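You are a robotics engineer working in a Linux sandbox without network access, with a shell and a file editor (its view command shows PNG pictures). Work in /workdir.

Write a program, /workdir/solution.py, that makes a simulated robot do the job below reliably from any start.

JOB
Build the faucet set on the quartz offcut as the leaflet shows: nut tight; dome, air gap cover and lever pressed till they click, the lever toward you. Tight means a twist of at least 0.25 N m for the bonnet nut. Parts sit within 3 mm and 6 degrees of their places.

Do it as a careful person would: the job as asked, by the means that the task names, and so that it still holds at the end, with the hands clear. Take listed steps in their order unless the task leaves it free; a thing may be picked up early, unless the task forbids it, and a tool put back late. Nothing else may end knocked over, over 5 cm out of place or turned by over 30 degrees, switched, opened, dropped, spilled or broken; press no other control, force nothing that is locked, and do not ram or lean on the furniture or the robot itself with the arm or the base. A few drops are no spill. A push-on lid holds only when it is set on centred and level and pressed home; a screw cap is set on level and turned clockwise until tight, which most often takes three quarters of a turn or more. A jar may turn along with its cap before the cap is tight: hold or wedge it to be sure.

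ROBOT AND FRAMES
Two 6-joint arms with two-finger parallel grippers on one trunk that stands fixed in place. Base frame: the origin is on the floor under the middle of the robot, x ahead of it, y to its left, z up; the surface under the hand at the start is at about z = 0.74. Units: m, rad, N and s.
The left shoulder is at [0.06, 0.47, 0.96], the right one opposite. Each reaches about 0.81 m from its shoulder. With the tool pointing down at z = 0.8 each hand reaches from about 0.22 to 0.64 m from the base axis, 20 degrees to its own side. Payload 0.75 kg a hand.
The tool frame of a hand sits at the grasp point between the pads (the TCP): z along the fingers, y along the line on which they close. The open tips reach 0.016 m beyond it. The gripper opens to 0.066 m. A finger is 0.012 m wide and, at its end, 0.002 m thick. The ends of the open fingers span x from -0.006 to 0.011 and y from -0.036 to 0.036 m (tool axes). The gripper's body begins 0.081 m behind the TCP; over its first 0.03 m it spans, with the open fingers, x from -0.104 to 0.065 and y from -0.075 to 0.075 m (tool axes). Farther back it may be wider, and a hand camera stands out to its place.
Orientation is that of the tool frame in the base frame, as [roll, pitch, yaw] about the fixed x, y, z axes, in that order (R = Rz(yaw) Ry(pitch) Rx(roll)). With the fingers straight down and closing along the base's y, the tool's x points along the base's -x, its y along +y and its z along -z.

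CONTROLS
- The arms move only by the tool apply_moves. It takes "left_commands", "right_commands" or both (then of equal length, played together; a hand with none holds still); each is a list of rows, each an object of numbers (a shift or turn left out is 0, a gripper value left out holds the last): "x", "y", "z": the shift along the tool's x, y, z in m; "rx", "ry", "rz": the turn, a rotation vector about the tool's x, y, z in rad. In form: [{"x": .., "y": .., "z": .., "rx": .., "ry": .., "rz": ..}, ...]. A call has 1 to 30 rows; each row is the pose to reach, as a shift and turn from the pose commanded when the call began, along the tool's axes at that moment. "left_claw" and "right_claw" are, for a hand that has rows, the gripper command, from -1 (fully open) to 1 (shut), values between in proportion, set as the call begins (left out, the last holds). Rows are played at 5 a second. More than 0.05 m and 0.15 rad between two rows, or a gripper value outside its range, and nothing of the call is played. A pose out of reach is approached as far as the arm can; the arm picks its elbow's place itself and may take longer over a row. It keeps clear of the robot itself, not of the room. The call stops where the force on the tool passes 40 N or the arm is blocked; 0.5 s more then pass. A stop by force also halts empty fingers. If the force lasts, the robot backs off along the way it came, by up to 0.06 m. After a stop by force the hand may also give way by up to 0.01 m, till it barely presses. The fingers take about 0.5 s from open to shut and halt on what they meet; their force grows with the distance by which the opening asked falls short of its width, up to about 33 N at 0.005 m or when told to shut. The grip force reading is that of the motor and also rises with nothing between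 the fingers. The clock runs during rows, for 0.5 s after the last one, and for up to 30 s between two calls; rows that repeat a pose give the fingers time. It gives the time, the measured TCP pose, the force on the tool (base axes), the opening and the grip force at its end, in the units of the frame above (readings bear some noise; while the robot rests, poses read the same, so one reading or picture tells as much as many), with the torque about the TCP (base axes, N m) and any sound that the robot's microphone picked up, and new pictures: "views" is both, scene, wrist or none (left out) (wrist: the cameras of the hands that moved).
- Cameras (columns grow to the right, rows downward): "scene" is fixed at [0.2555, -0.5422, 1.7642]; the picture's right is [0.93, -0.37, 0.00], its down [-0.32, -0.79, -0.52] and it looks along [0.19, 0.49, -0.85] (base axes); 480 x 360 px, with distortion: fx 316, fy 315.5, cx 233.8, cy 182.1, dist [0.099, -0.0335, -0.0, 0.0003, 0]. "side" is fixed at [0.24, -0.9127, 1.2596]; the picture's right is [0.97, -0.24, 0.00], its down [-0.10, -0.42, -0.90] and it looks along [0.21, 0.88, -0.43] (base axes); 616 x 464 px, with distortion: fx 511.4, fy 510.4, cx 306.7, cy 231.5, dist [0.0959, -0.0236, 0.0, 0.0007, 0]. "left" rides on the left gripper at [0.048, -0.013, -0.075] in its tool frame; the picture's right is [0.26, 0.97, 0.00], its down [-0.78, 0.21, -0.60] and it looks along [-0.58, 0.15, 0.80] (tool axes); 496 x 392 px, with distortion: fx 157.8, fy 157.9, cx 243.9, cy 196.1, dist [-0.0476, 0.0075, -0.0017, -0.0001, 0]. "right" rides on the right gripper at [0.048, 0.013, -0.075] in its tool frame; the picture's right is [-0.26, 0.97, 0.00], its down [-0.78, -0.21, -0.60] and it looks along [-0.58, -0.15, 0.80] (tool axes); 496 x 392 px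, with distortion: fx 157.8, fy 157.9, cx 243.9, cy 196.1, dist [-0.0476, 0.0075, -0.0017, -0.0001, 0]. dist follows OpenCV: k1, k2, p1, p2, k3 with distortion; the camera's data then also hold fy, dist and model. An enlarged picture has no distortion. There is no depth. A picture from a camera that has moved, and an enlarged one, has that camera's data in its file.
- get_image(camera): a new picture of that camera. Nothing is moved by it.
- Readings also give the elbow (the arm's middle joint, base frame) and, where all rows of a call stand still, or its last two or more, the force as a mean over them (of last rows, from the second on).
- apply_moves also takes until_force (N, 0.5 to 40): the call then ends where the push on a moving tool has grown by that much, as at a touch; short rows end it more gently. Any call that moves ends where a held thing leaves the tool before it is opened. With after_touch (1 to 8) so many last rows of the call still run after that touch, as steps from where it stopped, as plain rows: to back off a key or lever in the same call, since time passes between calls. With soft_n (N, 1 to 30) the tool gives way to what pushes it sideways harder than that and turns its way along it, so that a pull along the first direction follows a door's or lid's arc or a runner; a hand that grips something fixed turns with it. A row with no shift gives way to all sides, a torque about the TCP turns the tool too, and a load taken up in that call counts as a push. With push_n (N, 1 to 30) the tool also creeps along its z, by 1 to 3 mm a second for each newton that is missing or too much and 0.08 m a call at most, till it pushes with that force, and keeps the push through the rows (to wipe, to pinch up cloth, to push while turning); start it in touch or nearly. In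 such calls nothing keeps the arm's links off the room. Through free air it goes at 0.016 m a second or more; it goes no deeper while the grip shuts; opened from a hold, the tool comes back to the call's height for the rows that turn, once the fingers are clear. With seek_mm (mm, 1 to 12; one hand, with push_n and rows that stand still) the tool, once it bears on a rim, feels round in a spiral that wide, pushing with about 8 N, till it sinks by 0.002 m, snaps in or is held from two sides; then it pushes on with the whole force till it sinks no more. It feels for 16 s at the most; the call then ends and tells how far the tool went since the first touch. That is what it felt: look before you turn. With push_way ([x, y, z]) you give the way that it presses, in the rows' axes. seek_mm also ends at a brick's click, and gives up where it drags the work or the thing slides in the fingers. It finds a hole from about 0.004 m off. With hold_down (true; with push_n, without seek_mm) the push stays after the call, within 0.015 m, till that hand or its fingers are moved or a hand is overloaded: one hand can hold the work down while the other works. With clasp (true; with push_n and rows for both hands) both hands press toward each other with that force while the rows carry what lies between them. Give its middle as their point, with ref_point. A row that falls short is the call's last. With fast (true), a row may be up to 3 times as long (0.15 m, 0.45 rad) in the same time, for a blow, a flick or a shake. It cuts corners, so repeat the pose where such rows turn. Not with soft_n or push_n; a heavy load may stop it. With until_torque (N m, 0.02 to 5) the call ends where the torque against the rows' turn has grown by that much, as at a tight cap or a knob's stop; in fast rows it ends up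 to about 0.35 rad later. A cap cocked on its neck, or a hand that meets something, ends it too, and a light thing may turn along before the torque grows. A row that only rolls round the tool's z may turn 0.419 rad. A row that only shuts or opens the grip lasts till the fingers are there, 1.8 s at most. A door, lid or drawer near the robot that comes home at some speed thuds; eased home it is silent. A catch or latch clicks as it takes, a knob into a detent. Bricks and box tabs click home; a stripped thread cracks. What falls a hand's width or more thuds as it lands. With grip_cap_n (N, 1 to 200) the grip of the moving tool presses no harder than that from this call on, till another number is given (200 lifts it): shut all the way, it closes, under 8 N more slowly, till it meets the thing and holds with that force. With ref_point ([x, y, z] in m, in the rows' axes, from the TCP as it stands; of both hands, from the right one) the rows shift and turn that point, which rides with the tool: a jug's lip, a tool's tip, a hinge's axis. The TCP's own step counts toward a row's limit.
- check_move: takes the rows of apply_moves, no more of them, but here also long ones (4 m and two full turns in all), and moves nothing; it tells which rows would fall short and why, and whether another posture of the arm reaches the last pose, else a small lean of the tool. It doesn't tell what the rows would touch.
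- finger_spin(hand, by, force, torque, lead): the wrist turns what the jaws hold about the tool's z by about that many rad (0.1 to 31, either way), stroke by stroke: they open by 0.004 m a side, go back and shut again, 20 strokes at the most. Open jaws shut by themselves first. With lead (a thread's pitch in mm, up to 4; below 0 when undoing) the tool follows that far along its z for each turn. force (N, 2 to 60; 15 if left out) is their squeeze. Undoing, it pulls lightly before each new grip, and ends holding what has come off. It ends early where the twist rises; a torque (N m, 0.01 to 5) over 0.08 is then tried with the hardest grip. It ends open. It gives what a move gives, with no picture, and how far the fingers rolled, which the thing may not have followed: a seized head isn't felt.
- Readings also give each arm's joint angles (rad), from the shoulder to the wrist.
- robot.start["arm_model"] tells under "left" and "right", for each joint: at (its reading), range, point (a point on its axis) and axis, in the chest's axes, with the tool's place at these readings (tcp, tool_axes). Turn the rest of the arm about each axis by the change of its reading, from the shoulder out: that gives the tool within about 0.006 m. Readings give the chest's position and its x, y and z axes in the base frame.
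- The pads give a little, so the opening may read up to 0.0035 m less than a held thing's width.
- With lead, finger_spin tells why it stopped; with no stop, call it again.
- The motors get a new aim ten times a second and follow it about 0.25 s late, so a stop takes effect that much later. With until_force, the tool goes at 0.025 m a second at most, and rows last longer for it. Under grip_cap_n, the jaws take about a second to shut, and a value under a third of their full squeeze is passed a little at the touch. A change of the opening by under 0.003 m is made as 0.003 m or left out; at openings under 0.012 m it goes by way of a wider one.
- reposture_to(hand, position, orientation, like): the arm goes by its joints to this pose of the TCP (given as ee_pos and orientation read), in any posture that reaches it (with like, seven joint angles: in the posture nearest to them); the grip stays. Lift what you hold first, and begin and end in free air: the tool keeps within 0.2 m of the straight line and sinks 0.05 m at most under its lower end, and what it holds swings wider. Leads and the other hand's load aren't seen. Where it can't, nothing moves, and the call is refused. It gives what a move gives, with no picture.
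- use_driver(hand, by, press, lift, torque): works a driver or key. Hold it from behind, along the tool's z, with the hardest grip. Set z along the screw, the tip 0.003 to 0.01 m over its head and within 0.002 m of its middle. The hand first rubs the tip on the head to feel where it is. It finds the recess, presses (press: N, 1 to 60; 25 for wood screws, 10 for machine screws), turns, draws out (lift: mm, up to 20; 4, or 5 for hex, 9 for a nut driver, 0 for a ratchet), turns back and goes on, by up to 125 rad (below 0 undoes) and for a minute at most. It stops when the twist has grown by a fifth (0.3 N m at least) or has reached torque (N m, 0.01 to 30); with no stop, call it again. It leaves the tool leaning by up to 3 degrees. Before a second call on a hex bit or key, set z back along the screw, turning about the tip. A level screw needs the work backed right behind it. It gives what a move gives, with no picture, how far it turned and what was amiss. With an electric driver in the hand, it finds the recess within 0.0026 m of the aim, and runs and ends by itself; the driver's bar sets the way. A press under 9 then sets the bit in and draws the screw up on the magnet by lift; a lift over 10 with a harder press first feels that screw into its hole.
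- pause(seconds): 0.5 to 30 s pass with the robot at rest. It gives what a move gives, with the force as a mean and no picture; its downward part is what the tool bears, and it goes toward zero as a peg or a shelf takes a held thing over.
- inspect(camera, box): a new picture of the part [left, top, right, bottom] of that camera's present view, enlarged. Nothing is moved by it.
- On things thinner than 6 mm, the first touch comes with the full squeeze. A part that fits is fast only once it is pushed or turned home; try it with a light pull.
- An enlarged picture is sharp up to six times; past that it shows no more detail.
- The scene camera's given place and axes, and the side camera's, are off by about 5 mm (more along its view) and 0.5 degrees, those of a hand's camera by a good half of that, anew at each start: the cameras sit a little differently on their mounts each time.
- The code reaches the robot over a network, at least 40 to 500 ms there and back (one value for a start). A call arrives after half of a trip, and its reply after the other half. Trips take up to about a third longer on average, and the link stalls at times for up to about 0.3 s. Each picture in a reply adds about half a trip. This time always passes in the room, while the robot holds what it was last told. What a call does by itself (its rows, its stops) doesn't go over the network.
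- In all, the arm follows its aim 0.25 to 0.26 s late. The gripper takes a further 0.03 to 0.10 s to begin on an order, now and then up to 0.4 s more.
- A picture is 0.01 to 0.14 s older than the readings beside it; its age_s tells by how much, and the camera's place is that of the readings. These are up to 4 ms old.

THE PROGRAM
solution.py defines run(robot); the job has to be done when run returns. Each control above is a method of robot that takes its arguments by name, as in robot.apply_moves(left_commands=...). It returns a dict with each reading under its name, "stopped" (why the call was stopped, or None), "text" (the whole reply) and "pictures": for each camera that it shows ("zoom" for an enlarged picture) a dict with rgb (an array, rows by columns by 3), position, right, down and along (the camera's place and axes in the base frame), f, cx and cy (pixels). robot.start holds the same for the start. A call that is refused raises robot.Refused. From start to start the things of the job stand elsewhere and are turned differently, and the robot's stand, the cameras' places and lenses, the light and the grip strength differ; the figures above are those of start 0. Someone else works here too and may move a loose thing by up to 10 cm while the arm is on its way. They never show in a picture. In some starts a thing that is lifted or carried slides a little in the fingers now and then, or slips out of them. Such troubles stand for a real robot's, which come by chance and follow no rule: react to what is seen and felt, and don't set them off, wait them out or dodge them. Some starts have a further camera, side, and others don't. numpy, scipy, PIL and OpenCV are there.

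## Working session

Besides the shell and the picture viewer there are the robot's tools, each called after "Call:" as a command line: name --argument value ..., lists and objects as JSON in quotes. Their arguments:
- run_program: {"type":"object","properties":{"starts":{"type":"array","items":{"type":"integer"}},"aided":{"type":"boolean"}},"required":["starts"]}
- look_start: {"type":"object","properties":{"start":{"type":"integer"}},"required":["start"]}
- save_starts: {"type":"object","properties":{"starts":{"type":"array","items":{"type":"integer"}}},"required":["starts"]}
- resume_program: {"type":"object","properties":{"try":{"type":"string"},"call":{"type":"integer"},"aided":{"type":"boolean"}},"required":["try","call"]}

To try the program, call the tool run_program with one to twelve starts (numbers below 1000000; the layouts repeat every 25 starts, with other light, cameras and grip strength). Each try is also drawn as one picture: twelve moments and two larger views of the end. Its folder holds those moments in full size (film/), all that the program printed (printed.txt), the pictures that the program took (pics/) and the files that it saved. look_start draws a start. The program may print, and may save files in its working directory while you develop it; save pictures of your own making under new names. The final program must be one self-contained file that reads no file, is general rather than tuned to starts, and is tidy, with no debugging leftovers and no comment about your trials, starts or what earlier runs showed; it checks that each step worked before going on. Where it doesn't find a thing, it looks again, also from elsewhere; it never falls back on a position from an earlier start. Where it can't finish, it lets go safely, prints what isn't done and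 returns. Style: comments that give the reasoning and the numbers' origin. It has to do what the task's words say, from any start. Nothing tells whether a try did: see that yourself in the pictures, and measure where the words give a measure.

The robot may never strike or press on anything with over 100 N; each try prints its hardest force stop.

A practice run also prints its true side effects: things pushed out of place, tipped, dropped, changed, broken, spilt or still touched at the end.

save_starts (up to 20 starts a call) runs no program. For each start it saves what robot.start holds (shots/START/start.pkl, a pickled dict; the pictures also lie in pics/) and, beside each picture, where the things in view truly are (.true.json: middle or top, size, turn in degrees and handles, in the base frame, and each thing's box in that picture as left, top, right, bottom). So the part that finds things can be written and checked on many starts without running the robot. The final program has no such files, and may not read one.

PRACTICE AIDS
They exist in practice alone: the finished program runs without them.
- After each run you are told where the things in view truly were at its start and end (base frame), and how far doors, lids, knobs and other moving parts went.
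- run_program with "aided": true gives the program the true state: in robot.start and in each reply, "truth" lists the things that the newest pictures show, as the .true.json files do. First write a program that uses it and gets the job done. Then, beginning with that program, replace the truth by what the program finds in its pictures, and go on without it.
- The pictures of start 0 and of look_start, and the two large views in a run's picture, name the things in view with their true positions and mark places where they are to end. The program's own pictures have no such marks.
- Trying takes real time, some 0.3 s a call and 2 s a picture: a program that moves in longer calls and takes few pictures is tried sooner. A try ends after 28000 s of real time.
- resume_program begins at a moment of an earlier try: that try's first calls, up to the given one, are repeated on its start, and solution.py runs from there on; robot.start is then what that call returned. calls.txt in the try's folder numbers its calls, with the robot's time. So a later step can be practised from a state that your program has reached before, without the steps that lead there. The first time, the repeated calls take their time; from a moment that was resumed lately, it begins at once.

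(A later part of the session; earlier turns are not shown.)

Call:
run_program --starts '[232,233,236,239,246,248,225,227,234,237,244]'

```text
start 232: the program ran to its end; ended at 1775 s after 897 calls; force stops 0; side effects: none; picture: runs/025_start232/film.png
truly, at the start (base frame, m): base ring middle [0.5, 0.15, 0.764], turned -90.0 degrees; bearing ring middle [0.5, 0.235, 0.762], turned -90.0 degrees; swivel spout middle [0.712, 0.219, 0.773], turned 87.0 degrees; bearing ring middle [0.5, 0.32, 0.762], turned -90.0 degrees; faucet cartridge middle [0.459, -0.042, 0.788], turned -153.0 degrees; soap pump middle [0.678, -0.464, 0.762], turned -176.0 degrees; bonnet nut middle [0.526, -0.35, 0.764], turned 83.0 degrees; dome cover middle [0.413, -0.379, 0.755], turned 148.0 degrees; faucet lever middle [0.685, -0.267, 0.77], turned 12.0 degrees; air gap cover middle [0.581, -0.494, 0.778], turned -21.0 degrees; quartz offcut middle [0.575, -0.065, 0.817], turned -90.0 degrees; faucet kit board middle [0.585, -0.065, 0.769], turned -90.0 degrees
truly, at the end (base frame, m): base ring middle [0.573, -0.065, 0.812], turned -152.0 degrees; bearing ring middle [0.573, -0.065, 0.872], turned -64.0 degrees; swivel spout middle [0.489, -0.064, 0.862], turned -91.0 degrees; bearing ring middle [0.573, -0.065, 0.819], turned -152.0 degrees; faucet cartridge middle [0.571, -0.065, 0.895], turned -90.0 degrees; soap pump middle [0.546, -0.158, 0.822], turned -93.0 degrees; bonnet nut middle [0.573, -0.065, 0.887], turned -11.0 degrees; dome cover middle [0.573, -0.065, 0.906], turned 52.0 degrees; faucet lever middle [0.534, -0.065, 0.932], turned -90.0 degrees; air gap cover middle [0.573, 0.03, 0.836], turned -17.0 degrees; polishing cloth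 middle [0.549, 0.475, 0.766], its own corners [[0.607, 0.551, 0.744], [0.565, 0.455, 0.742], [0.454, 0.549, 0.744], [0.65, 0.427, 0.751]], 21% lying open; purple t-shirt middle [0.537, -0.658, 0.784], its own corners (two of the hem, then the upper outer ends) [[0.545, -0.752, 0.743], [0.519, -0.648, 0.742], [0.666, -0.739, 0.752], [0.478, -0.727, 0.741]], the middle of its top edge [0.569, -0.548, 0.745], 12% lying open
The faucet set is built.

start 233: the program ran to its end; ended at 1674 s after 921 calls; force stops 0; side effects: none; picture: runs/025_start233/film.png
truly, at the start (base frame, m): base ring middle [0.45, 0.2, 0.764], turned -90.0 degrees; bearing ring middle [0.45, 0.285, 0.762], turned -90.0 degrees; swivel spout middle [0.637, 0.329, 0.773], turned 71.0 degrees; bearing ring middle [0.45, 0.37, 0.762], turned -90.0 degrees; faucet cartridge middle [0.315, -0.245, 0.758], turned 90.0 degrees; soap pump middle [0.589, -0.432, 0.771], turned 71.0 degrees; bonnet nut middle [0.361, -0.119, 0.76], turned -88.0 degrees; dome cover middle [0.41, -0.441, 0.759], turned 70.0 degrees; faucet lever middle [0.605, -0.23, 0.775], turned -90.0 degrees; air gap cover middle [0.654, -0.433, 0.778], turned 127.0 degrees; quartz offcut middle [0.525, -0.015, 0.817], turned -90.0 degrees; faucet kit board middle [0.535, -0.015, 0.769], turned -90.0 degrees
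truly, at the end (base frame, m): base ring middle [0.524, -0.015, 0.812], turned -133.0 degrees; bearing ring middle [0.523, -0.015, 0.872], turned 10.0 degrees; swivel spout middle [0.44, -0.015, 0.862], turned -90.0 degrees; bearing ring middle [0.523, -0.016, 0.819], turned -163.0 degrees; faucet cartridge middle [0.522, -0.015, 0.895], turned -86.0 degrees; soap pump middle [0.495, -0.111, 0.822], turned -89.0 degrees; bonnet nut middle [0.524, -0.015, 0.887], turned 133.0 degrees; dome cover middle [0.524, -0.015, 0.906], turned 179.0 degrees; faucet lever middle [0.485, -0.018, 0.932], turned -86.0 degrees; air gap cover middle [0.524, 0.08, 0.836], turned -178.0 degrees; purple t-shirt middle [0.487, -0.608, 0.784], its own corners (two of the hem, then the upper outer ends) [[0.495, -0.702, 0.743], [0.469, -0.598, 0.742], [0.616, -0.689, 0.752], [0.428, -0.677, 0.741]], the middle of its top edge [0.519, -0.498, 0.745], 12% lying open; polishing cloth middle [0.499, 0.525, 0.766], its own corners [[0.557, 0.601, 0.744], [0.515, 0.505, 0.742], [0.404, 0.599, 0.744], [0.6, 0.477, 0.751]], 21% lying open
The faucet set is built.

start 236: the program ran to its end; ended at 577 s after 265 calls; force stops 0; side effects: none; picture: runs/025_start236/film.png
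truly, at the start (base frame, m): base ring middle [0.45, 0.1, 0.764], turned -90.0 degrees; bearing ring middle [0.45, 0.185, 0.762], turned -90.0 degrees; swivel spout middle [0.611, 0.188, 0.778], turned 52.0 degrees; bearing ring middle [0.45, 0.27, 0.762], turned -90.0 degrees; faucet cartridge middle [0.407, -0.154, 0.788], turned 0.0 degrees; soap pump middle [0.69, -0.549, 0.757], turned 158.0 degrees; bonnet nut middle [0.368, -0.401, 0.762], turned 92.0 degrees; dome cover middle [0.448, -0.438, 0.759], turned -108.0 degrees; faucet lever middle [0.644, -0.236, 0.77], turned -16.0 degrees; air gap cover middle [0.65, -0.475, 0.778], turned -61.0 degrees; quartz offcut middle [0.525, -0.115, 0.817], turned -90.0 degrees; faucet kit board middle [0.535, -0.115, 0.769], turned -90.0 degrees; purple t-shirt middle [0.487, -0.708, 0.784], its own corners (two of the hem, then the upper outer ends) [[0.495, -0.802, 0.743], [0.469, -0.698, 0.742], [0.616, -0.789, 0.752], [0.428, -0.777, 0.741]], the middle of its top edge [0.519, -0.598, 0.745], 12% lying open
truly, at the end (base frame, m): base ring middle [0.524, -0.114, 0.812], turned -150.0 degrees; bearing ring middle [0.45, 0.185, 0.762], turned -90.0 degrees; swivel spout middle [0.611, 0.188, 0.778], turned 52.0 degrees; bearing ring middle [0.434, -0.092, 0.754], turned 91.0 degrees; faucet cartridge middle [0.407, -0.154, 0.788], turned 0.0 degrees; soap pump middle [0.69, -0.549, 0.757], turned 158.0 degrees; bonnet nut middle [0.368, -0.401, 0.762], turned 92.0 degrees; dome cover middle [0.448, -0.438, 0.759], turned -108.0 degrees; faucet lever middle [0.644, -0.236, 0.77], turned -16.0 degrees; air gap cover middle [0.65, -0.475, 0.778], turned -61.0 degrees; polishing cloth middle [0.499, 0.425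, 0.766], its own corners [[0.557, 0.501, 0.744], [0.515, 0.405, 0.742], [0.404, 0.499, 0.744], [0.6, 0.377, 0.751]], 21% lying open; purple t-shirt middle [0.487, -0.708, 0.784], its own corners (two of the hem, then the upper outer ends) [[0.495, -0.802, 0.743], [0.469, -0.698, 0.742], [0.616, -0.789, 0.752], [0.428, -0.777, 0.741]], the middle of its top edge [0.519, -0.598, 0.745], 12% lying open
Stopped: the lower bearing ring isn't where it was.
Not done: lower bearing ring, spout, upper bearing ring, cartridge, nut, dome, lever, air gap cover, soap pump

start 239: the program ran to its end; ended at 1543 s after 796 calls; force stops 0; side effects: none; picture: runs/025_start239/film.png
truly, at the start (base frame, m): base ring middle [0.45, 0.2, 0.764], turned -90.0 degrees; bearing ring middle [0.45, 0.285, 0.762], turned -90.0 degrees; swivel spout middle [0.629, 0.314, 0.778], turned -105.0 degrees; bearing ring middle [0.45, 0.37, 0.762], turned -90.0 degrees; faucet cartridge middle [0.412, -0.193, 0.788], turned -123.0 degrees; soap pump middle [0.534, -0.317, 0.762], turned 102.0 degrees; bonnet nut middle [0.392, -0.108, 0.764], turned -5.0 degrees; dome cover middle [0.379, -0.362, 0.759], turned -171.0 degrees; faucet lever middle [0.605, -0.23, 0.775], turned -90.0 degrees; air gap cover middle [0.544, -0.433, 0.778], turned 178.0 degrees; quartz offcut middle [0.525, -0.015, 0.817], turned -90.0 degrees; faucet kit board middle [0.535, -0.015, 0.769], turned -90.0 degrees
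truly, at the end (base frame, m): base ring middle [0.524, -0.016, 0.812], turned -1.0 degrees; bearing ring middle [0.525, -0.015, 0.819], turned -165.0 degrees; swivel spout middle [0.44, -0.015, 0.862], turned -91.0 degrees; bearing ring middle [0.524, -0.016, 0.872], turned -178.0 degrees; faucet cartridge middle [0.522, -0.016, 0.895], turned -90.0 degrees; soap pump middle [0.496, -0.11, 0.822], turned -92.0 degrees; bonnet nut middle [0.524, -0.016, 0.887], turned 25.0 degrees; dome cover middle [0.524, -0.016, 0.906], turned -62.0 degrees; faucet lever middle [0.485, -0.016, 0.932], turned -89.0 degrees; air gap cover middle [0.524, 0.079, 0.836], turned 61.0 degrees; purple t-shirt middle [0.487, -0.608, 0.784], its own corners (two of the hem, then the upper outer ends) [[0.495, -0.702, 0.743], [0.469, -0.598, 0.742], [0.616, -0.689, 0.752], [0.428, -0.677, 0.741]], the middle of its top edge [0.519, -0.498, 0.745], 12% lying open; polishing cloth middle [0.499, 0.525, 0.766], its own corners [[0.557, 0.601, 0.744], [0.515, 0.505, 0.742], [0.404, 0.599, 0.744], [0.6, 0.477, 0.751]], 21% lying open
The faucet set is built.

start 246: the program ran to its end; ended at 1422 s after 753 calls; force stops 0; side effects: none; picture: runs/025_start246/film.png
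truly, at the start (base frame, m): base ring middle [0.45, 0.1, 0.764], turned -90.0 degrees; bearing ring middle [0.45, 0.185, 0.762], turned -90.0 degrees; swivel spout middle [0.622, 0.178, 0.795], turned -157.0 degrees; bearing ring middle [0.45, 0.27, 0.762], turned -90.0 degrees; faucet cartridge middle [0.385, -0.11, 0.788], turned -168.0 degrees; soap pump middle [0.519, -0.476, 0.762], turned -90.0 degrees; bonnet nut middle [0.424, -0.354, 0.764], turned -91.0 degrees; dome cover middle [0.392, -0.526, 0.759], turned -161.0 degrees; faucet lever middle [0.605, -0.33, 0.775], turned -90.0 degrees; air gap cover middle [0.658, -0.5, 0.778], turned -50.0 degrees; quartz offcut middle [0.525, -0.115, 0.817], turned -90.0 degrees; faucet kit board middle [0.535, -0.115, 0.769], turned -90.0 degrees
truly, at the end (base frame, m): base ring middle [0.524, -0.115, 0.812], turned -133.0 degrees; bearing ring middle [0.525, -0.115, 0.819], turned -175.0 degrees; swivel spout middle [0.441, -0.115, 0.862], turned -90.0 degrees; bearing ring middle [0.524, -0.116, 0.872], turned 179.0 degrees; faucet cartridge middle [0.522, -0.116, 0.895], turned -91.0 degrees; soap pump middle [0.496, -0.21, 0.822], turned -91.0 degrees; bonnet nut middle [0.524, -0.115, 0.887], turned 1.0 degrees; dome cover middle [0.524, -0.115, 0.906], turned -43.0 degrees; faucet lever middle [0.485, -0.115, 0.932], turned -91.0 degrees; air gap cover middle [0.524, -0.02, 0.836], turned -103.0 degrees; polishing cloth middle [0.499, 0.425, 0.766], its own corners [[0.557, 0.501, 0.744], [0.515, 0.405, 0.742], [0.404, 0.499, 0.744], [0.6, 0.377, 0.751]], 21% lying open; purple t-shirt middle [0.487, -0.708, 0.784], its own corners (two of the hem, then the upper outer ends) [[0.495, -0.802, 0.743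], [0.469, -0.698, 0.742], [0.616, -0.789, 0.752], [0.428, -0.777, 0.741]], the middle of its top edge [0.519, -0.598, 0.745], 12% lying open
The faucet set is built.

start 248: the program ran to its end; ended at 1777 s after 843 calls; force stops 0; side effects: none; picture: runs/025_start248/film.png
truly, at the start (base frame, m): base ring middle [0.45, 0.25, 0.764], turned -90.0 degrees; bearing ring middle [0.45, 0.335, 0.762], turned -90.0 degrees; swivel spout middle [0.61, 0.326, 0.778], turned -124.0 degrees; bearing ring middle [0.45, 0.42, 0.762], turned -90.0 degrees; faucet cartridge middle [0.392, -0.017, 0.788], turned 13.0 degrees; soap pump middle [0.647, -0.393, 0.758], turned 92.0 degrees; bonnet nut middle [0.483, -0.193, 0.764], turned -4.0 degrees; dome cover middle [0.41, -0.379, 0.759], turned 165.0 degrees; faucet lever middle [0.614, -0.206, 0.77], turned 98.0 degrees; air gap cover middle [0.727, -0.3, 0.763], turned 95.0 degrees; quartz offcut middle [0.525, 0.035, 0.817], turned -90.0 degrees; faucet kit board middle [0.535, 0.035, 0.769], turned -90.0 degrees
truly, at the end (base frame, m): base ring middle [0.525, 0.036, 0.812], turned -151.0 degrees; bearing ring middle [0.525, 0.035, 0.819], turned 35.0 degrees; swivel spout middle [0.441, 0.035, 0.862], turned -90.0 degrees; bearing ring middle [0.524, 0.035, 0.872], turned 128.0 degrees; faucet cartridge middle [0.522, 0.036, 0.895], turned -93.0 degrees; soap pump middle [0.496, -0.061, 0.822], turned -87.0 degrees; bonnet nut middle [0.524, 0.035, 0.887], turned -90.0 degrees; dome cover middle [0.524, 0.035, 0.906], turned 138.0 degrees; faucet lever middle [0.485, 0.037, 0.932], turned -92.0 degrees; air gap cover middle [0.525, 0.13, 0.836], turned 18.0 degrees; purple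 t-shirt middle [0.487, -0.558, 0.783], its own corners (two of the hem, then the upper outer ends) [[0.495, -0.652, 0.743], [0.469, -0.548, 0.742], [0.617, -0.638, 0.752], [0.428, -0.627, 0.741]], the middle of its top edge [0.519, -0.448, 0.745], 12% lying open; polishing cloth middle [0.499, 0.575, 0.766], its own corners [[0.557, 0.651, 0.744], [0.515, 0.555, 0.742], [0.404, 0.649, 0.744], [0.6, 0.527, 0.751]], 21% lying open
The faucet set is built.

start 225: the program ran to its end; ended at 1627 s after 908 calls; force stops 0; side effects: none; picture: runs/025_start225/film.png
truly, at the start (base frame, m): base ring middle [0.45, 0.2, 0.764], turned -90.0 degrees; bearing ring middle [0.45, 0.285, 0.762], turned -90.0 degrees; swivel spout middle [0.651, 0.36, 0.773], turned 129.0 degrees; bearing ring middle [0.45, 0.37, 0.762], turned -90.0 degrees; faucet cartridge middle [0.378, -0.137, 0.788], turned -14.0 degrees; soap pump middle [0.575, -0.282, 0.762], turned -133.0 degrees; bonnet nut middle [0.39, -0.292, 0.764], turned -85.0 degrees; dome cover middle [0.378, -0.388, 0.759], turned 113.0 degrees; faucet lever middle [0.605, -0.23, 0.775], turned -90.0 degrees; air gap cover middle [0.687, -0.33, 0.778], turned -166.0 degrees; quartz offcut middle [0.525, -0.015, 0.817], turned -90.0 degrees; faucet kit board middle [0.535, -0.015, 0.769], turned -90.0 degrees
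truly, at the end (base frame, m): base ring middle [0.521, -0.015, 0.812], turned -13.0 degrees; bearing ring middle [0.522, -0.015, 0.819], turned 99.0 degrees; swivel spout middle [0.437, -0.014, 0.862], turned -91.0 degrees; bearing ring middle [0.52, -0.015, 0.872], turned -63.0 degrees; faucet cartridge middle [0.519, -0.015, 0.895], turned -94.0 degrees; soap pump middle [0.493, -0.108, 0.822], turned -93.0 degrees; bonnet nut middle [0.521, -0.015, 0.887], turned 20.0 degrees; dome cover middle [0.521, -0.015, 0.906], turned -134.0 degrees; faucet lever middle [0.482, -0.012, 0.932], turned -94.0 degrees; air gap cover middle [0.522, 0.08, 0.836], turned -94.0 degrees; purple t-shirt middle [0.487, -0.608, 0.784], its own corners (two of the hem, then the upper outer ends) [[0.495, -0.702, 0.743], [0.469, -0.598, 0.742], [0.616, -0.689, 0.752], [0.428, -0.677, 0.741]], the middle of its top edge [0.519, -0.498, 0.745], 12% lying open; polishing cloth middle [0.499, 0.525, 0.766], its own corners [[0.557, 0.601, 0.744], [0.515, 0.505, 0.742], [0.404, 0.599, 0.744], [0.6, 0.477, 0.751]], 21% lying open
The faucet set is built.

start 227: the program ran to its end; ended at 1509 s after 866 calls; force stops 0; side effects: none; picture: runs/025_start227/film.png
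truly, at the start (base frame, m): base ring middle [0.45, 0.2, 0.764], turned -90.0 degrees; bearing ring middle [0.45, 0.285, 0.762], turned -90.0 degrees; swivel spout middle [0.595, 0.283, 0.795], turned 180.0 degrees; bearing ring middle [0.45, 0.37, 0.762], turned -90.0 degrees; faucet cartridge middle [0.428, -0.115, 0.788], turned -16.0 degrees; soap pump middle [0.596, -0.379, 0.762], turned 29.0 degrees; bonnet nut middle [0.456, -0.227, 0.764], turned 144.0 degrees; dome cover middle [0.415, -0.451, 0.759], turned 101.0 degrees; faucet lever middle [0.605, -0.245, 0.77], turned 73.0 degrees; air gap cover middle [0.665, -0.369, 0.778], turned 103.0 degrees; quartz offcut middle [0.525, -0.015, 0.817], turned -90.0 degrees; faucet kit board middle [0.535, -0.015, 0.769], turned -90.0 degrees
truly, at the end (base frame, m): base ring middle [0.524, -0.015, 0.812], turned -71.0 degrees; bearing ring middle [0.523, -0.015, 0.872], turned -90.0 degrees; swivel spout middle [0.441, -0.016, 0.862], turned -90.0 degrees; bearing ring middle [0.524, -0.015, 0.819], turned -161.0 degrees; faucet cartridge middle [0.523, -0.015, 0.895], turned -93.0 degrees; soap pump middle [0.496, -0.111, 0.822], turned -90.0 degrees; bonnet nut middle [0.525, -0.015, 0.887], turned -162.0 degrees; dome cover middle [0.525, -0.015, 0.906], turned -134.0 degrees; faucet lever middle [0.485, -0.014, 0.932], turned -93.0 degrees; air gap cover middle [0.525, 0.08, 0.836], turned -114.0 degrees; purple t-shirt middle [0.487, -0.608, 0.784], its own corners (two of the hem, then the upper outer ends) [[0.495, -0.702, 0.743], [0.469, -0.598, 0.742], [0.616, -0.689, 0.752], [0.428, -0.677, 0.741]], the middle of its top edge [0.519, -0.498, 0.745], 12% lying open; polishing cloth middle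 [0.499, 0.525, 0.766], its own corners [[0.557, 0.601, 0.744], [0.515, 0.505, 0.742], [0.404, 0.599, 0.744], [0.6, 0.477, 0.751]], 21% lying open
The faucet set is built.

start 234: the program ran to its end; ended at 1515 s after 735 calls; force stops 0; side effects: tap stone was pushed out of place; picture: runs/025_start234/film.png
truly, at the start (base frame, m): base ring middle [0.45, 0.1, 0.764], turned -90.0 degrees; bearing ring middle [0.45, 0.185, 0.762], turned -90.0 degrees; swivel spout middle [0.629, 0.246, 0.773], turned 76.0 degrees; bearing ring middle [0.45, 0.27, 0.762], turned -90.0 degrees; faucet cartridge middle [0.402, -0.284, 0.788], turned 134.0 degrees; soap pump middle [0.541, -0.428, 0.762], turned 92.0 degrees; bonnet nut middle [0.357, -0.362, 0.759], turned 8.0 degrees; dome cover middle [0.383, -0.487, 0.759], turned -115.0 degrees; faucet lever middle [0.605, -0.33, 0.775], turned -90.0 degrees; air gap cover middle [0.685, -0.413, 0.778], turned 22.0 degrees; quartz offcut middle [0.525, -0.115, 0.817], turned -90.0 degrees; faucet kit board middle [0.535, -0.115, 0.769], turned -90.0 degrees; polishing cloth middle [0.499, 0.425, 0.766], its own corners [[0.557, 0.501, 0.744], [0.515, 0.405, 0.742], [0.404, 0.499, 0.744], [0.6, 0.377, 0.751]], 21% lying open
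truly, at the end (base frame, m): base ring middle [0.574, -0.088, 0.812], turned -164.0 degrees; bearing ring middle [0.573, -0.087, 0.872], turned 144.0 degrees; swivel spout middle [0.505, -0.04, 0.862], turned -124.0 degrees; bearing ring middle [0.575, -0.088, 0.819], turned -142.0 degrees; faucet cartridge middle [0.572, -0.086, 0.895], turned -124.0 degrees; soap pump middle [0.498, -0.179, 0.822], turned -66.0 degrees; bonnet nut middle [0.574, -0.087, 0.887], turned 86.0 degrees; dome cover middle [0.574, -0.087, 0.906], turned -63.0 degrees; faucet lever middle [0.542, -0.065, 0.932], turned -124.0 degrees; air gap cover middle [0.625, -0.007, 0.836], turned -6.0 degrees; polishing cloth middle [0.499, 0.425, 0.766], its own corners [[0.557, 0.501, 0.744], [0.515, 0.405, 0.742], [0.404, 0.499, 0.744], [0.6, 0.377, 0.751]], 21% lying open; purple t-shirt middle [0.487, -0.708, 0.784], its own corners (two of the hem, then the upper outer ends) [[0.495, -0.802, 0.743], [0.469, -0.698, 0.742], [0.616, -0.789, 0.752], [0.428, -0.777, 0.741]], the middle of its top edge [0.519, -0.598, 0.745], 12% lying open
Stopped: the spout doesn't show on its post.
Not done: soap pump

start 237: the program ran to its end; ended at 1602 s after 868 calls; force stops 1, the hardest at 43 N; side effects: none; picture: runs/025_start237/film.png
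truly, at the start (base frame, m): base ring middle [0.45, 0.25, 0.764], turned -90.0 degrees; bearing ring middle [0.45, 0.335, 0.762], turned -90.0 degrees; swivel spout middle [0.635, 0.331, 0.778], turned -173.0 degrees; bearing ring middle [0.45, 0.42, 0.762], turned -90.0 degrees; faucet cartridge middle [0.309, -0.024, 0.759], turned 93.0 degrees; soap pump middle [0.676, -0.276, 0.762], turned -17.0 degrees; bonnet nut middle [0.363, -0.252, 0.761], turned 98.0 degrees; dome cover middle [0.475, -0.408, 0.758], turned 153.0 degrees; faucet lever middle [0.605, -0.18, 0.775], turned -90.0 degrees; air gap cover middle [0.609, -0.383, 0.778], turned -78.0 degrees; purple t-shirt middle [0.487, -0.558, 0.784], its own corners (two of the hem, then the upper outer ends) [[0.495, -0.652, 0.743], [0.469, -0.548, 0.742], [0.616, -0.639, 0.752], [0.428, -0.627, 0.741]], the middle of its top edge [0.519, -0.448, 0.745], 12% lying open; quartz offcut middle [0.525, 0.035, 0.817], turned -90.0 degrees; faucet kit board middle [0.535, 0.035, 0.769], turned -90.0 degrees
truly, at the end (base frame, m): base ring middle [0.522, 0.035, 0.812], turned 0.0 degrees; bearing ring middle [0.522, 0.035, 0.872], turned 9.0 degrees; swivel spout middle [0.439, 0.036, 0.862], turned -90.0 degrees; bearing ring middle [0.523, 0.035, 0.819], turned -161.0 degrees; faucet cartridge middle [0.521, 0.035, 0.895], turned -89.0 degrees; soap pump middle [0.494, -0.061, 0.822], turned -88.0 degrees; bonnet nut middle [0.523, 0.035, 0.887], turned -39.0 degrees; dome cover middle [0.523, 0.035, 0.906], turned -98.0 degrees; faucet lever middle [0.484, 0.034, 0.932], turned -89.0 degrees; air gap cover middle [0.523, 0.13, 0.836], turned -167.0 degrees; purple t-shirt middle [0.487, -0.558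, 0.784], its own corners (two of the hem, then the upper outer ends) [[0.495, -0.652, 0.743], [0.469, -0.548, 0.742], [0.616, -0.639, 0.752], [0.428, -0.627, 0.741]], the middle of its top edge [0.519, -0.448, 0.745], 12% lying open; polishing cloth middle [0.499, 0.575, 0.766], its own corners [[0.557, 0.651, 0.744], [0.515, 0.555, 0.742], [0.404, 0.649, 0.744], [0.6, 0.527, 0.751]], 21% lying open
The faucet set is built.

start 244: the program ran to its end; ended at 2249 s after 965 calls; force stops 0; side effects: none; picture: runs/025_start244/film.png
truly, at the start (base frame, m): base ring middle [0.45, 0.2, 0.764], turned -90.0 degrees; bearing ring middle [0.45, 0.285, 0.762], turned -90.0 degrees; swivel spout middle [0.557, 0.349, 0.773], turned 166.0 degrees; bearing ring middle [0.45, 0.37, 0.762], turned -90.0 degrees; faucet cartridge middle [0.387, -0.026, 0.788], turned 100.0 degrees; soap pump middle [0.59, -0.327, 0.762], turned -49.0 degrees; bonnet nut middle [0.392, -0.132, 0.764], turned 150.0 degrees; dome cover middle [0.361, -0.358, 0.755], turned -80.0 degrees; faucet lever middle [0.56, -0.217, 0.77], turned 99.0 degrees; air gap cover middle [0.542, -0.383, 0.778], turned 94.0 degrees; quartz offcut middle [0.525, -0.015, 0.817], turned -90.0 degrees; faucet kit board middle [0.535, -0.015, 0.769], turned -90.0 degrees
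truly, at the end (base frame, m): base ring middle [0.524, -0.017, 0.812], turned -76.0 degrees; bearing ring middle [0.523, -0.017, 0.819], turned 129.0 degrees; swivel spout middle [0.439, -0.017, 0.862], turned -90.0 degrees; bearing ring middle [0.522, -0.017, 0.872], turned 151.0 degrees; faucet cartridge middle [0.522, -0.016, 0.895], turned -90.0 degrees; soap pump middle [0.526, -0.139, 0.822], turned 6.0 degrees; bonnet nut middle [0.523, -0.017, 0.887], turned 67.0 degrees; dome cover middle [0.523, -0.017, 0.906], turned 104.0 degrees; faucet lever middle [0.484, -0.016, 0.932], turned -90.0 degrees; air gap cover middle [0.523, 0.078, 0.836], turned -86.0 degrees; purple t-shirt middle [0.487, -0.608, 0.784], its own corners (two of the hem, then the upper outer ends) [[0.495, -0.702, 0.743], [0.469, -0.598, 0.742], [0.616, -0.689, 0.752], [0.428, -0.677, 0.741]], the middle of its top edge [0.519, -0.498, 0.745], 12% lying open; polishing cloth middle [0.499, 0.525, 0.766], its own corners [[0.557, 0.601, 0.744], [0.515, 0.505, 0.742], [0.404, 0.599, 0.744], [0.6, 0.477, 0.751]], 21% lying open
Stopped: the soap pump isn't where it was.
Not done: soap pump
```

```bash
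cd /workdir; ls runs | tail -15; wc -l src/*.py solution.py; for r in runs/025_*; do echo "== $r"; grep -E "TROUBLE|risky|wiggled" $r/notes.txt | cut -c1-200 | head -20; done
```

```text
022_start207
023_start207
023_start222
024_start207
025_start225
025_start227
025_start232
025_start233
025_start234
025_start236
025_start237
025_start239
025_start244
025_start246
025_start248
    98 src/a_geometry.py
   188 src/b_shapes.py
    96 src/c_models.py
   281 src/d_vision.py
   303 src/e_arm.py
   159 src/f_parts.py
   222 src/f_search.py
   285 src/g_plan.py
   228 src/h_eyes.py
   360 src/i_hands.py
    12 src/j_run.py
  2305 solution.py
  4537 total
== runs/025_start225
[143] wiggled stalls=1 before=71.13 after=66.57
[178] TROUBLE what=the spout isn't properly between the fingers
[199] wiggled stalls=1 before=74.70 after=73.98
[207] wiggled stalls=2 before=74.93 after=58.62
[220] wiggled stalls=3 before=50.77 after=41.89
[625] TROUBLE what=the lever has been moved
[703] wiggled stalls=1 before=119.53 after=114.30
[760] TROUBLE what=the air gap cover isn't where it was
[857] wiggled stalls=1 before=9.59 after=5.91
[867] wiggled stalls=2 before=-9.57 after=-16.82
[875]    risky risk=0.15 aside=[True False] tight=[15.3 40. ]
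== runs/025_start227
[87] TROUBLE what=stopped in row 5 (left hand): the held thing left the tool; the commanded pose is now the measured one
[281]    risky risk=0.03 aside=[True False] tight=[22.9 12.4]
[613] TROUBLE what=the lever isn't where it was
[671] wiggled stalls=1 before=119.89 after=120.07
[677] wiggled stalls=2 before=120.73 after=109.26
[809]    risky risk=-0.12 aside=[True False] tight=[ 9.6 40. ]
== runs/025_start232
[579] TROUBLE what=the lever isn't where it was
[612] TROUBLE what=the lever isn't properly between the fingers
[707]    risky risk=-0.11 aside=[False True] tight=[26.  14.8]
[830]    risky risk=0.21 aside=[True False] tight=[12.7 40. ]
== runs/025_start233
[289]    risky risk=-0.05 aside=[True False] tight=[22.1 12.4]
[595] wiggled stalls=1 before=110.38 after=108.55
[621]    risky risk=0.30 aside=[False False] tight=[26.2 13.9]
[733] TROUBLE what=stopped in row 6 (right hand): the held thing left the tool; the commanded pose is now the measured one
[799]    risky risk=-0.11 aside=[False True] tight=[25.5  2.7]
[817]    risky risk=-0.27 aside=[True False] tight=[ 7. 40.]
[823] TROUBLE what=the soap pump isn't where it was
[835] TROUBLE what=the soap pump isn't where it was
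[847] TROUBLE what=the soap pump isn't where it was
[859] TROUBLE what=the soap pump isn't where it was
[871] TROUBLE what=the soap pump isn't where it was
[883] TROUBLE what=the soap pump isn't where it was
== runs/025_start234
[328] TROUBLE what=the nut isn't where it was
[686]    risky risk=-0.02 aside=[True False] tight=[10.4 40. ]
[710]    risky risk=0.44 aside=[False False] tight=[-8. 40.]
[714] TROUBLE what=the soap pump doesn't show on its post
[720] TROUBLE what=the spout doesn't show on its post
[726] TROUBLE what=the spout doesn't show on its post
[732] TROUBLE what=the spout doesn't show on its post
== runs/025_start236
[147] TROUBLE what=stopped in row 20 (right hand): the held thing left the tool; the commanded pose is now the measured one
[156] TROUBLE what=the lower bearing ring isn't where it was
[164] TROUBLE what=the lower bearing ring isn't where it was
[172] TROUBLE what=the lower bearing ring isn't where it was
[180] TROUBLE what=the lower bearing ring isn't where it was
[188] TROUBLE what=the lower bearing ring isn't where it was
[196] TROUBLE what=the lower bearing ring isn't where it was
[204] TROUBLE what=the lower bearing ring isn't where it was
[212] TROUBLE what=the lower bearing ring isn't where it was
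[229] TROUBLE what=the lower bearing ring isn't properly between the fingers
[238] TROUBLE what=the lower bearing ring isn't where it was
[253] TROUBLE what=the lower bearing ring isn't properly between the fingers
[262] TROUBLE what=the lower bearing ring isn't where it was
== runs/025_start237
[598]    risky risk=-0.22 aside=[False True] tight=[11.4  7.1]
[604]    risky risk=-0.21 aside=[True False] tight=[ 1.7 40. ]
[698]    risky risk=-0.10 aside=[False True] tight=[26.9 12.8]
[705]    risky risk=0.15 aside=[True False] tight=[10.8 40. ]
[723]    risky risk=0.12 aside=[True False] tight=[15.  12.9]
[778]    risky risk=-0.20 aside=[True False] tight=[ 1.8 13.2]
== runs/025_start239
[290]    risky risk=-0.15 aside=[True False] tight=[ 7.7 18.6]
[622]    risky risk=-0.07 aside=[False True] tight=[27.5 14.6]
[629]    risky risk=0.17 aside=[False False] tight=[ 8.7 40. ]
[644]    risky risk=-0.03 aside=[True False] tight=[15.4 12.9]
[729]    risky risk=0.13 aside=[False True] tight=[23.8 13.1]
[747]    risky risk=0.04 aside=[True False] tight=[11.8 40. ]
== runs/025_start244
[233] wiggled stalls=1 before=25.96 after=19.20
[687]    risky risk=0.31 aside=[False False] tight=[ 7.2 17.3]
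[768] TROUBLE what=the hand doesn't get to the soap pump
[805]    risky risk=0.08 aside=[False True] tight=[ 1. 12.]
[824]    risky risk=-0.10 aside=[True False] tight=[ 8.1 40. ]
[830] TROUBLE what=the soap pump isn't where it was
[842] TROUBLE what=the soap pump isn't where it was
[854] TROUBLE what=the soap pump isn't where it was
[866] TROUBLE what=the soap pump isn't where it was
[878] TROUBLE what=the soap pump isn't where it was
[890] TROUBLE what=the soap pump isn't where it was
[902] TROUBLE what=the soap pump isn't where it was
[914] TROUBLE what=the soap pump isn't where it was
[926] TROUBLE what=the soap pump isn't where it was
[938] TROUBLE what=the soap pump isn't where it was
[950] TROUBLE what=the soap pump isn't where it was
[962] TROUBLE what=the soap pump isn't where it was
== runs/025_start246
[300] wiggled stalls=1 before=73.60 after=68.15
[688]    risky risk=0.12 aside=[False True] tight=[25.4 13.3]
[707]    risky risk=-0.05 aside=[True False] tight=[ 8.1 40. ]
== runs/025_start248
[151] TROUBLE what=the spout isn't properly between the fingers
[282]    risky risk=-0.08 aside=[True False] tight=[20.7 12.4]
[299] wiggled stalls=1 before=74.17 after=62.32
[549]    risky risk=-0.10 aside=[False True] tight=[27.7 20.5]
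[561]    risky risk=-0.21 aside=[False True] tight=[40.  12.3]
[578]    risky risk=-0.21 aside=[True False] tight=[ 4.  12.1]
[596] wiggled stalls=1 before=113.69 after=107.04
[659]    risky risk=0.38 aside=[True False] tight=[ 9.5 12.9]
[758] wiggled stalls=1 before=9.91 after=0.16
[768]    risky risk=-0.07 aside=[True False] tight=[ 7.1 40. ]
```

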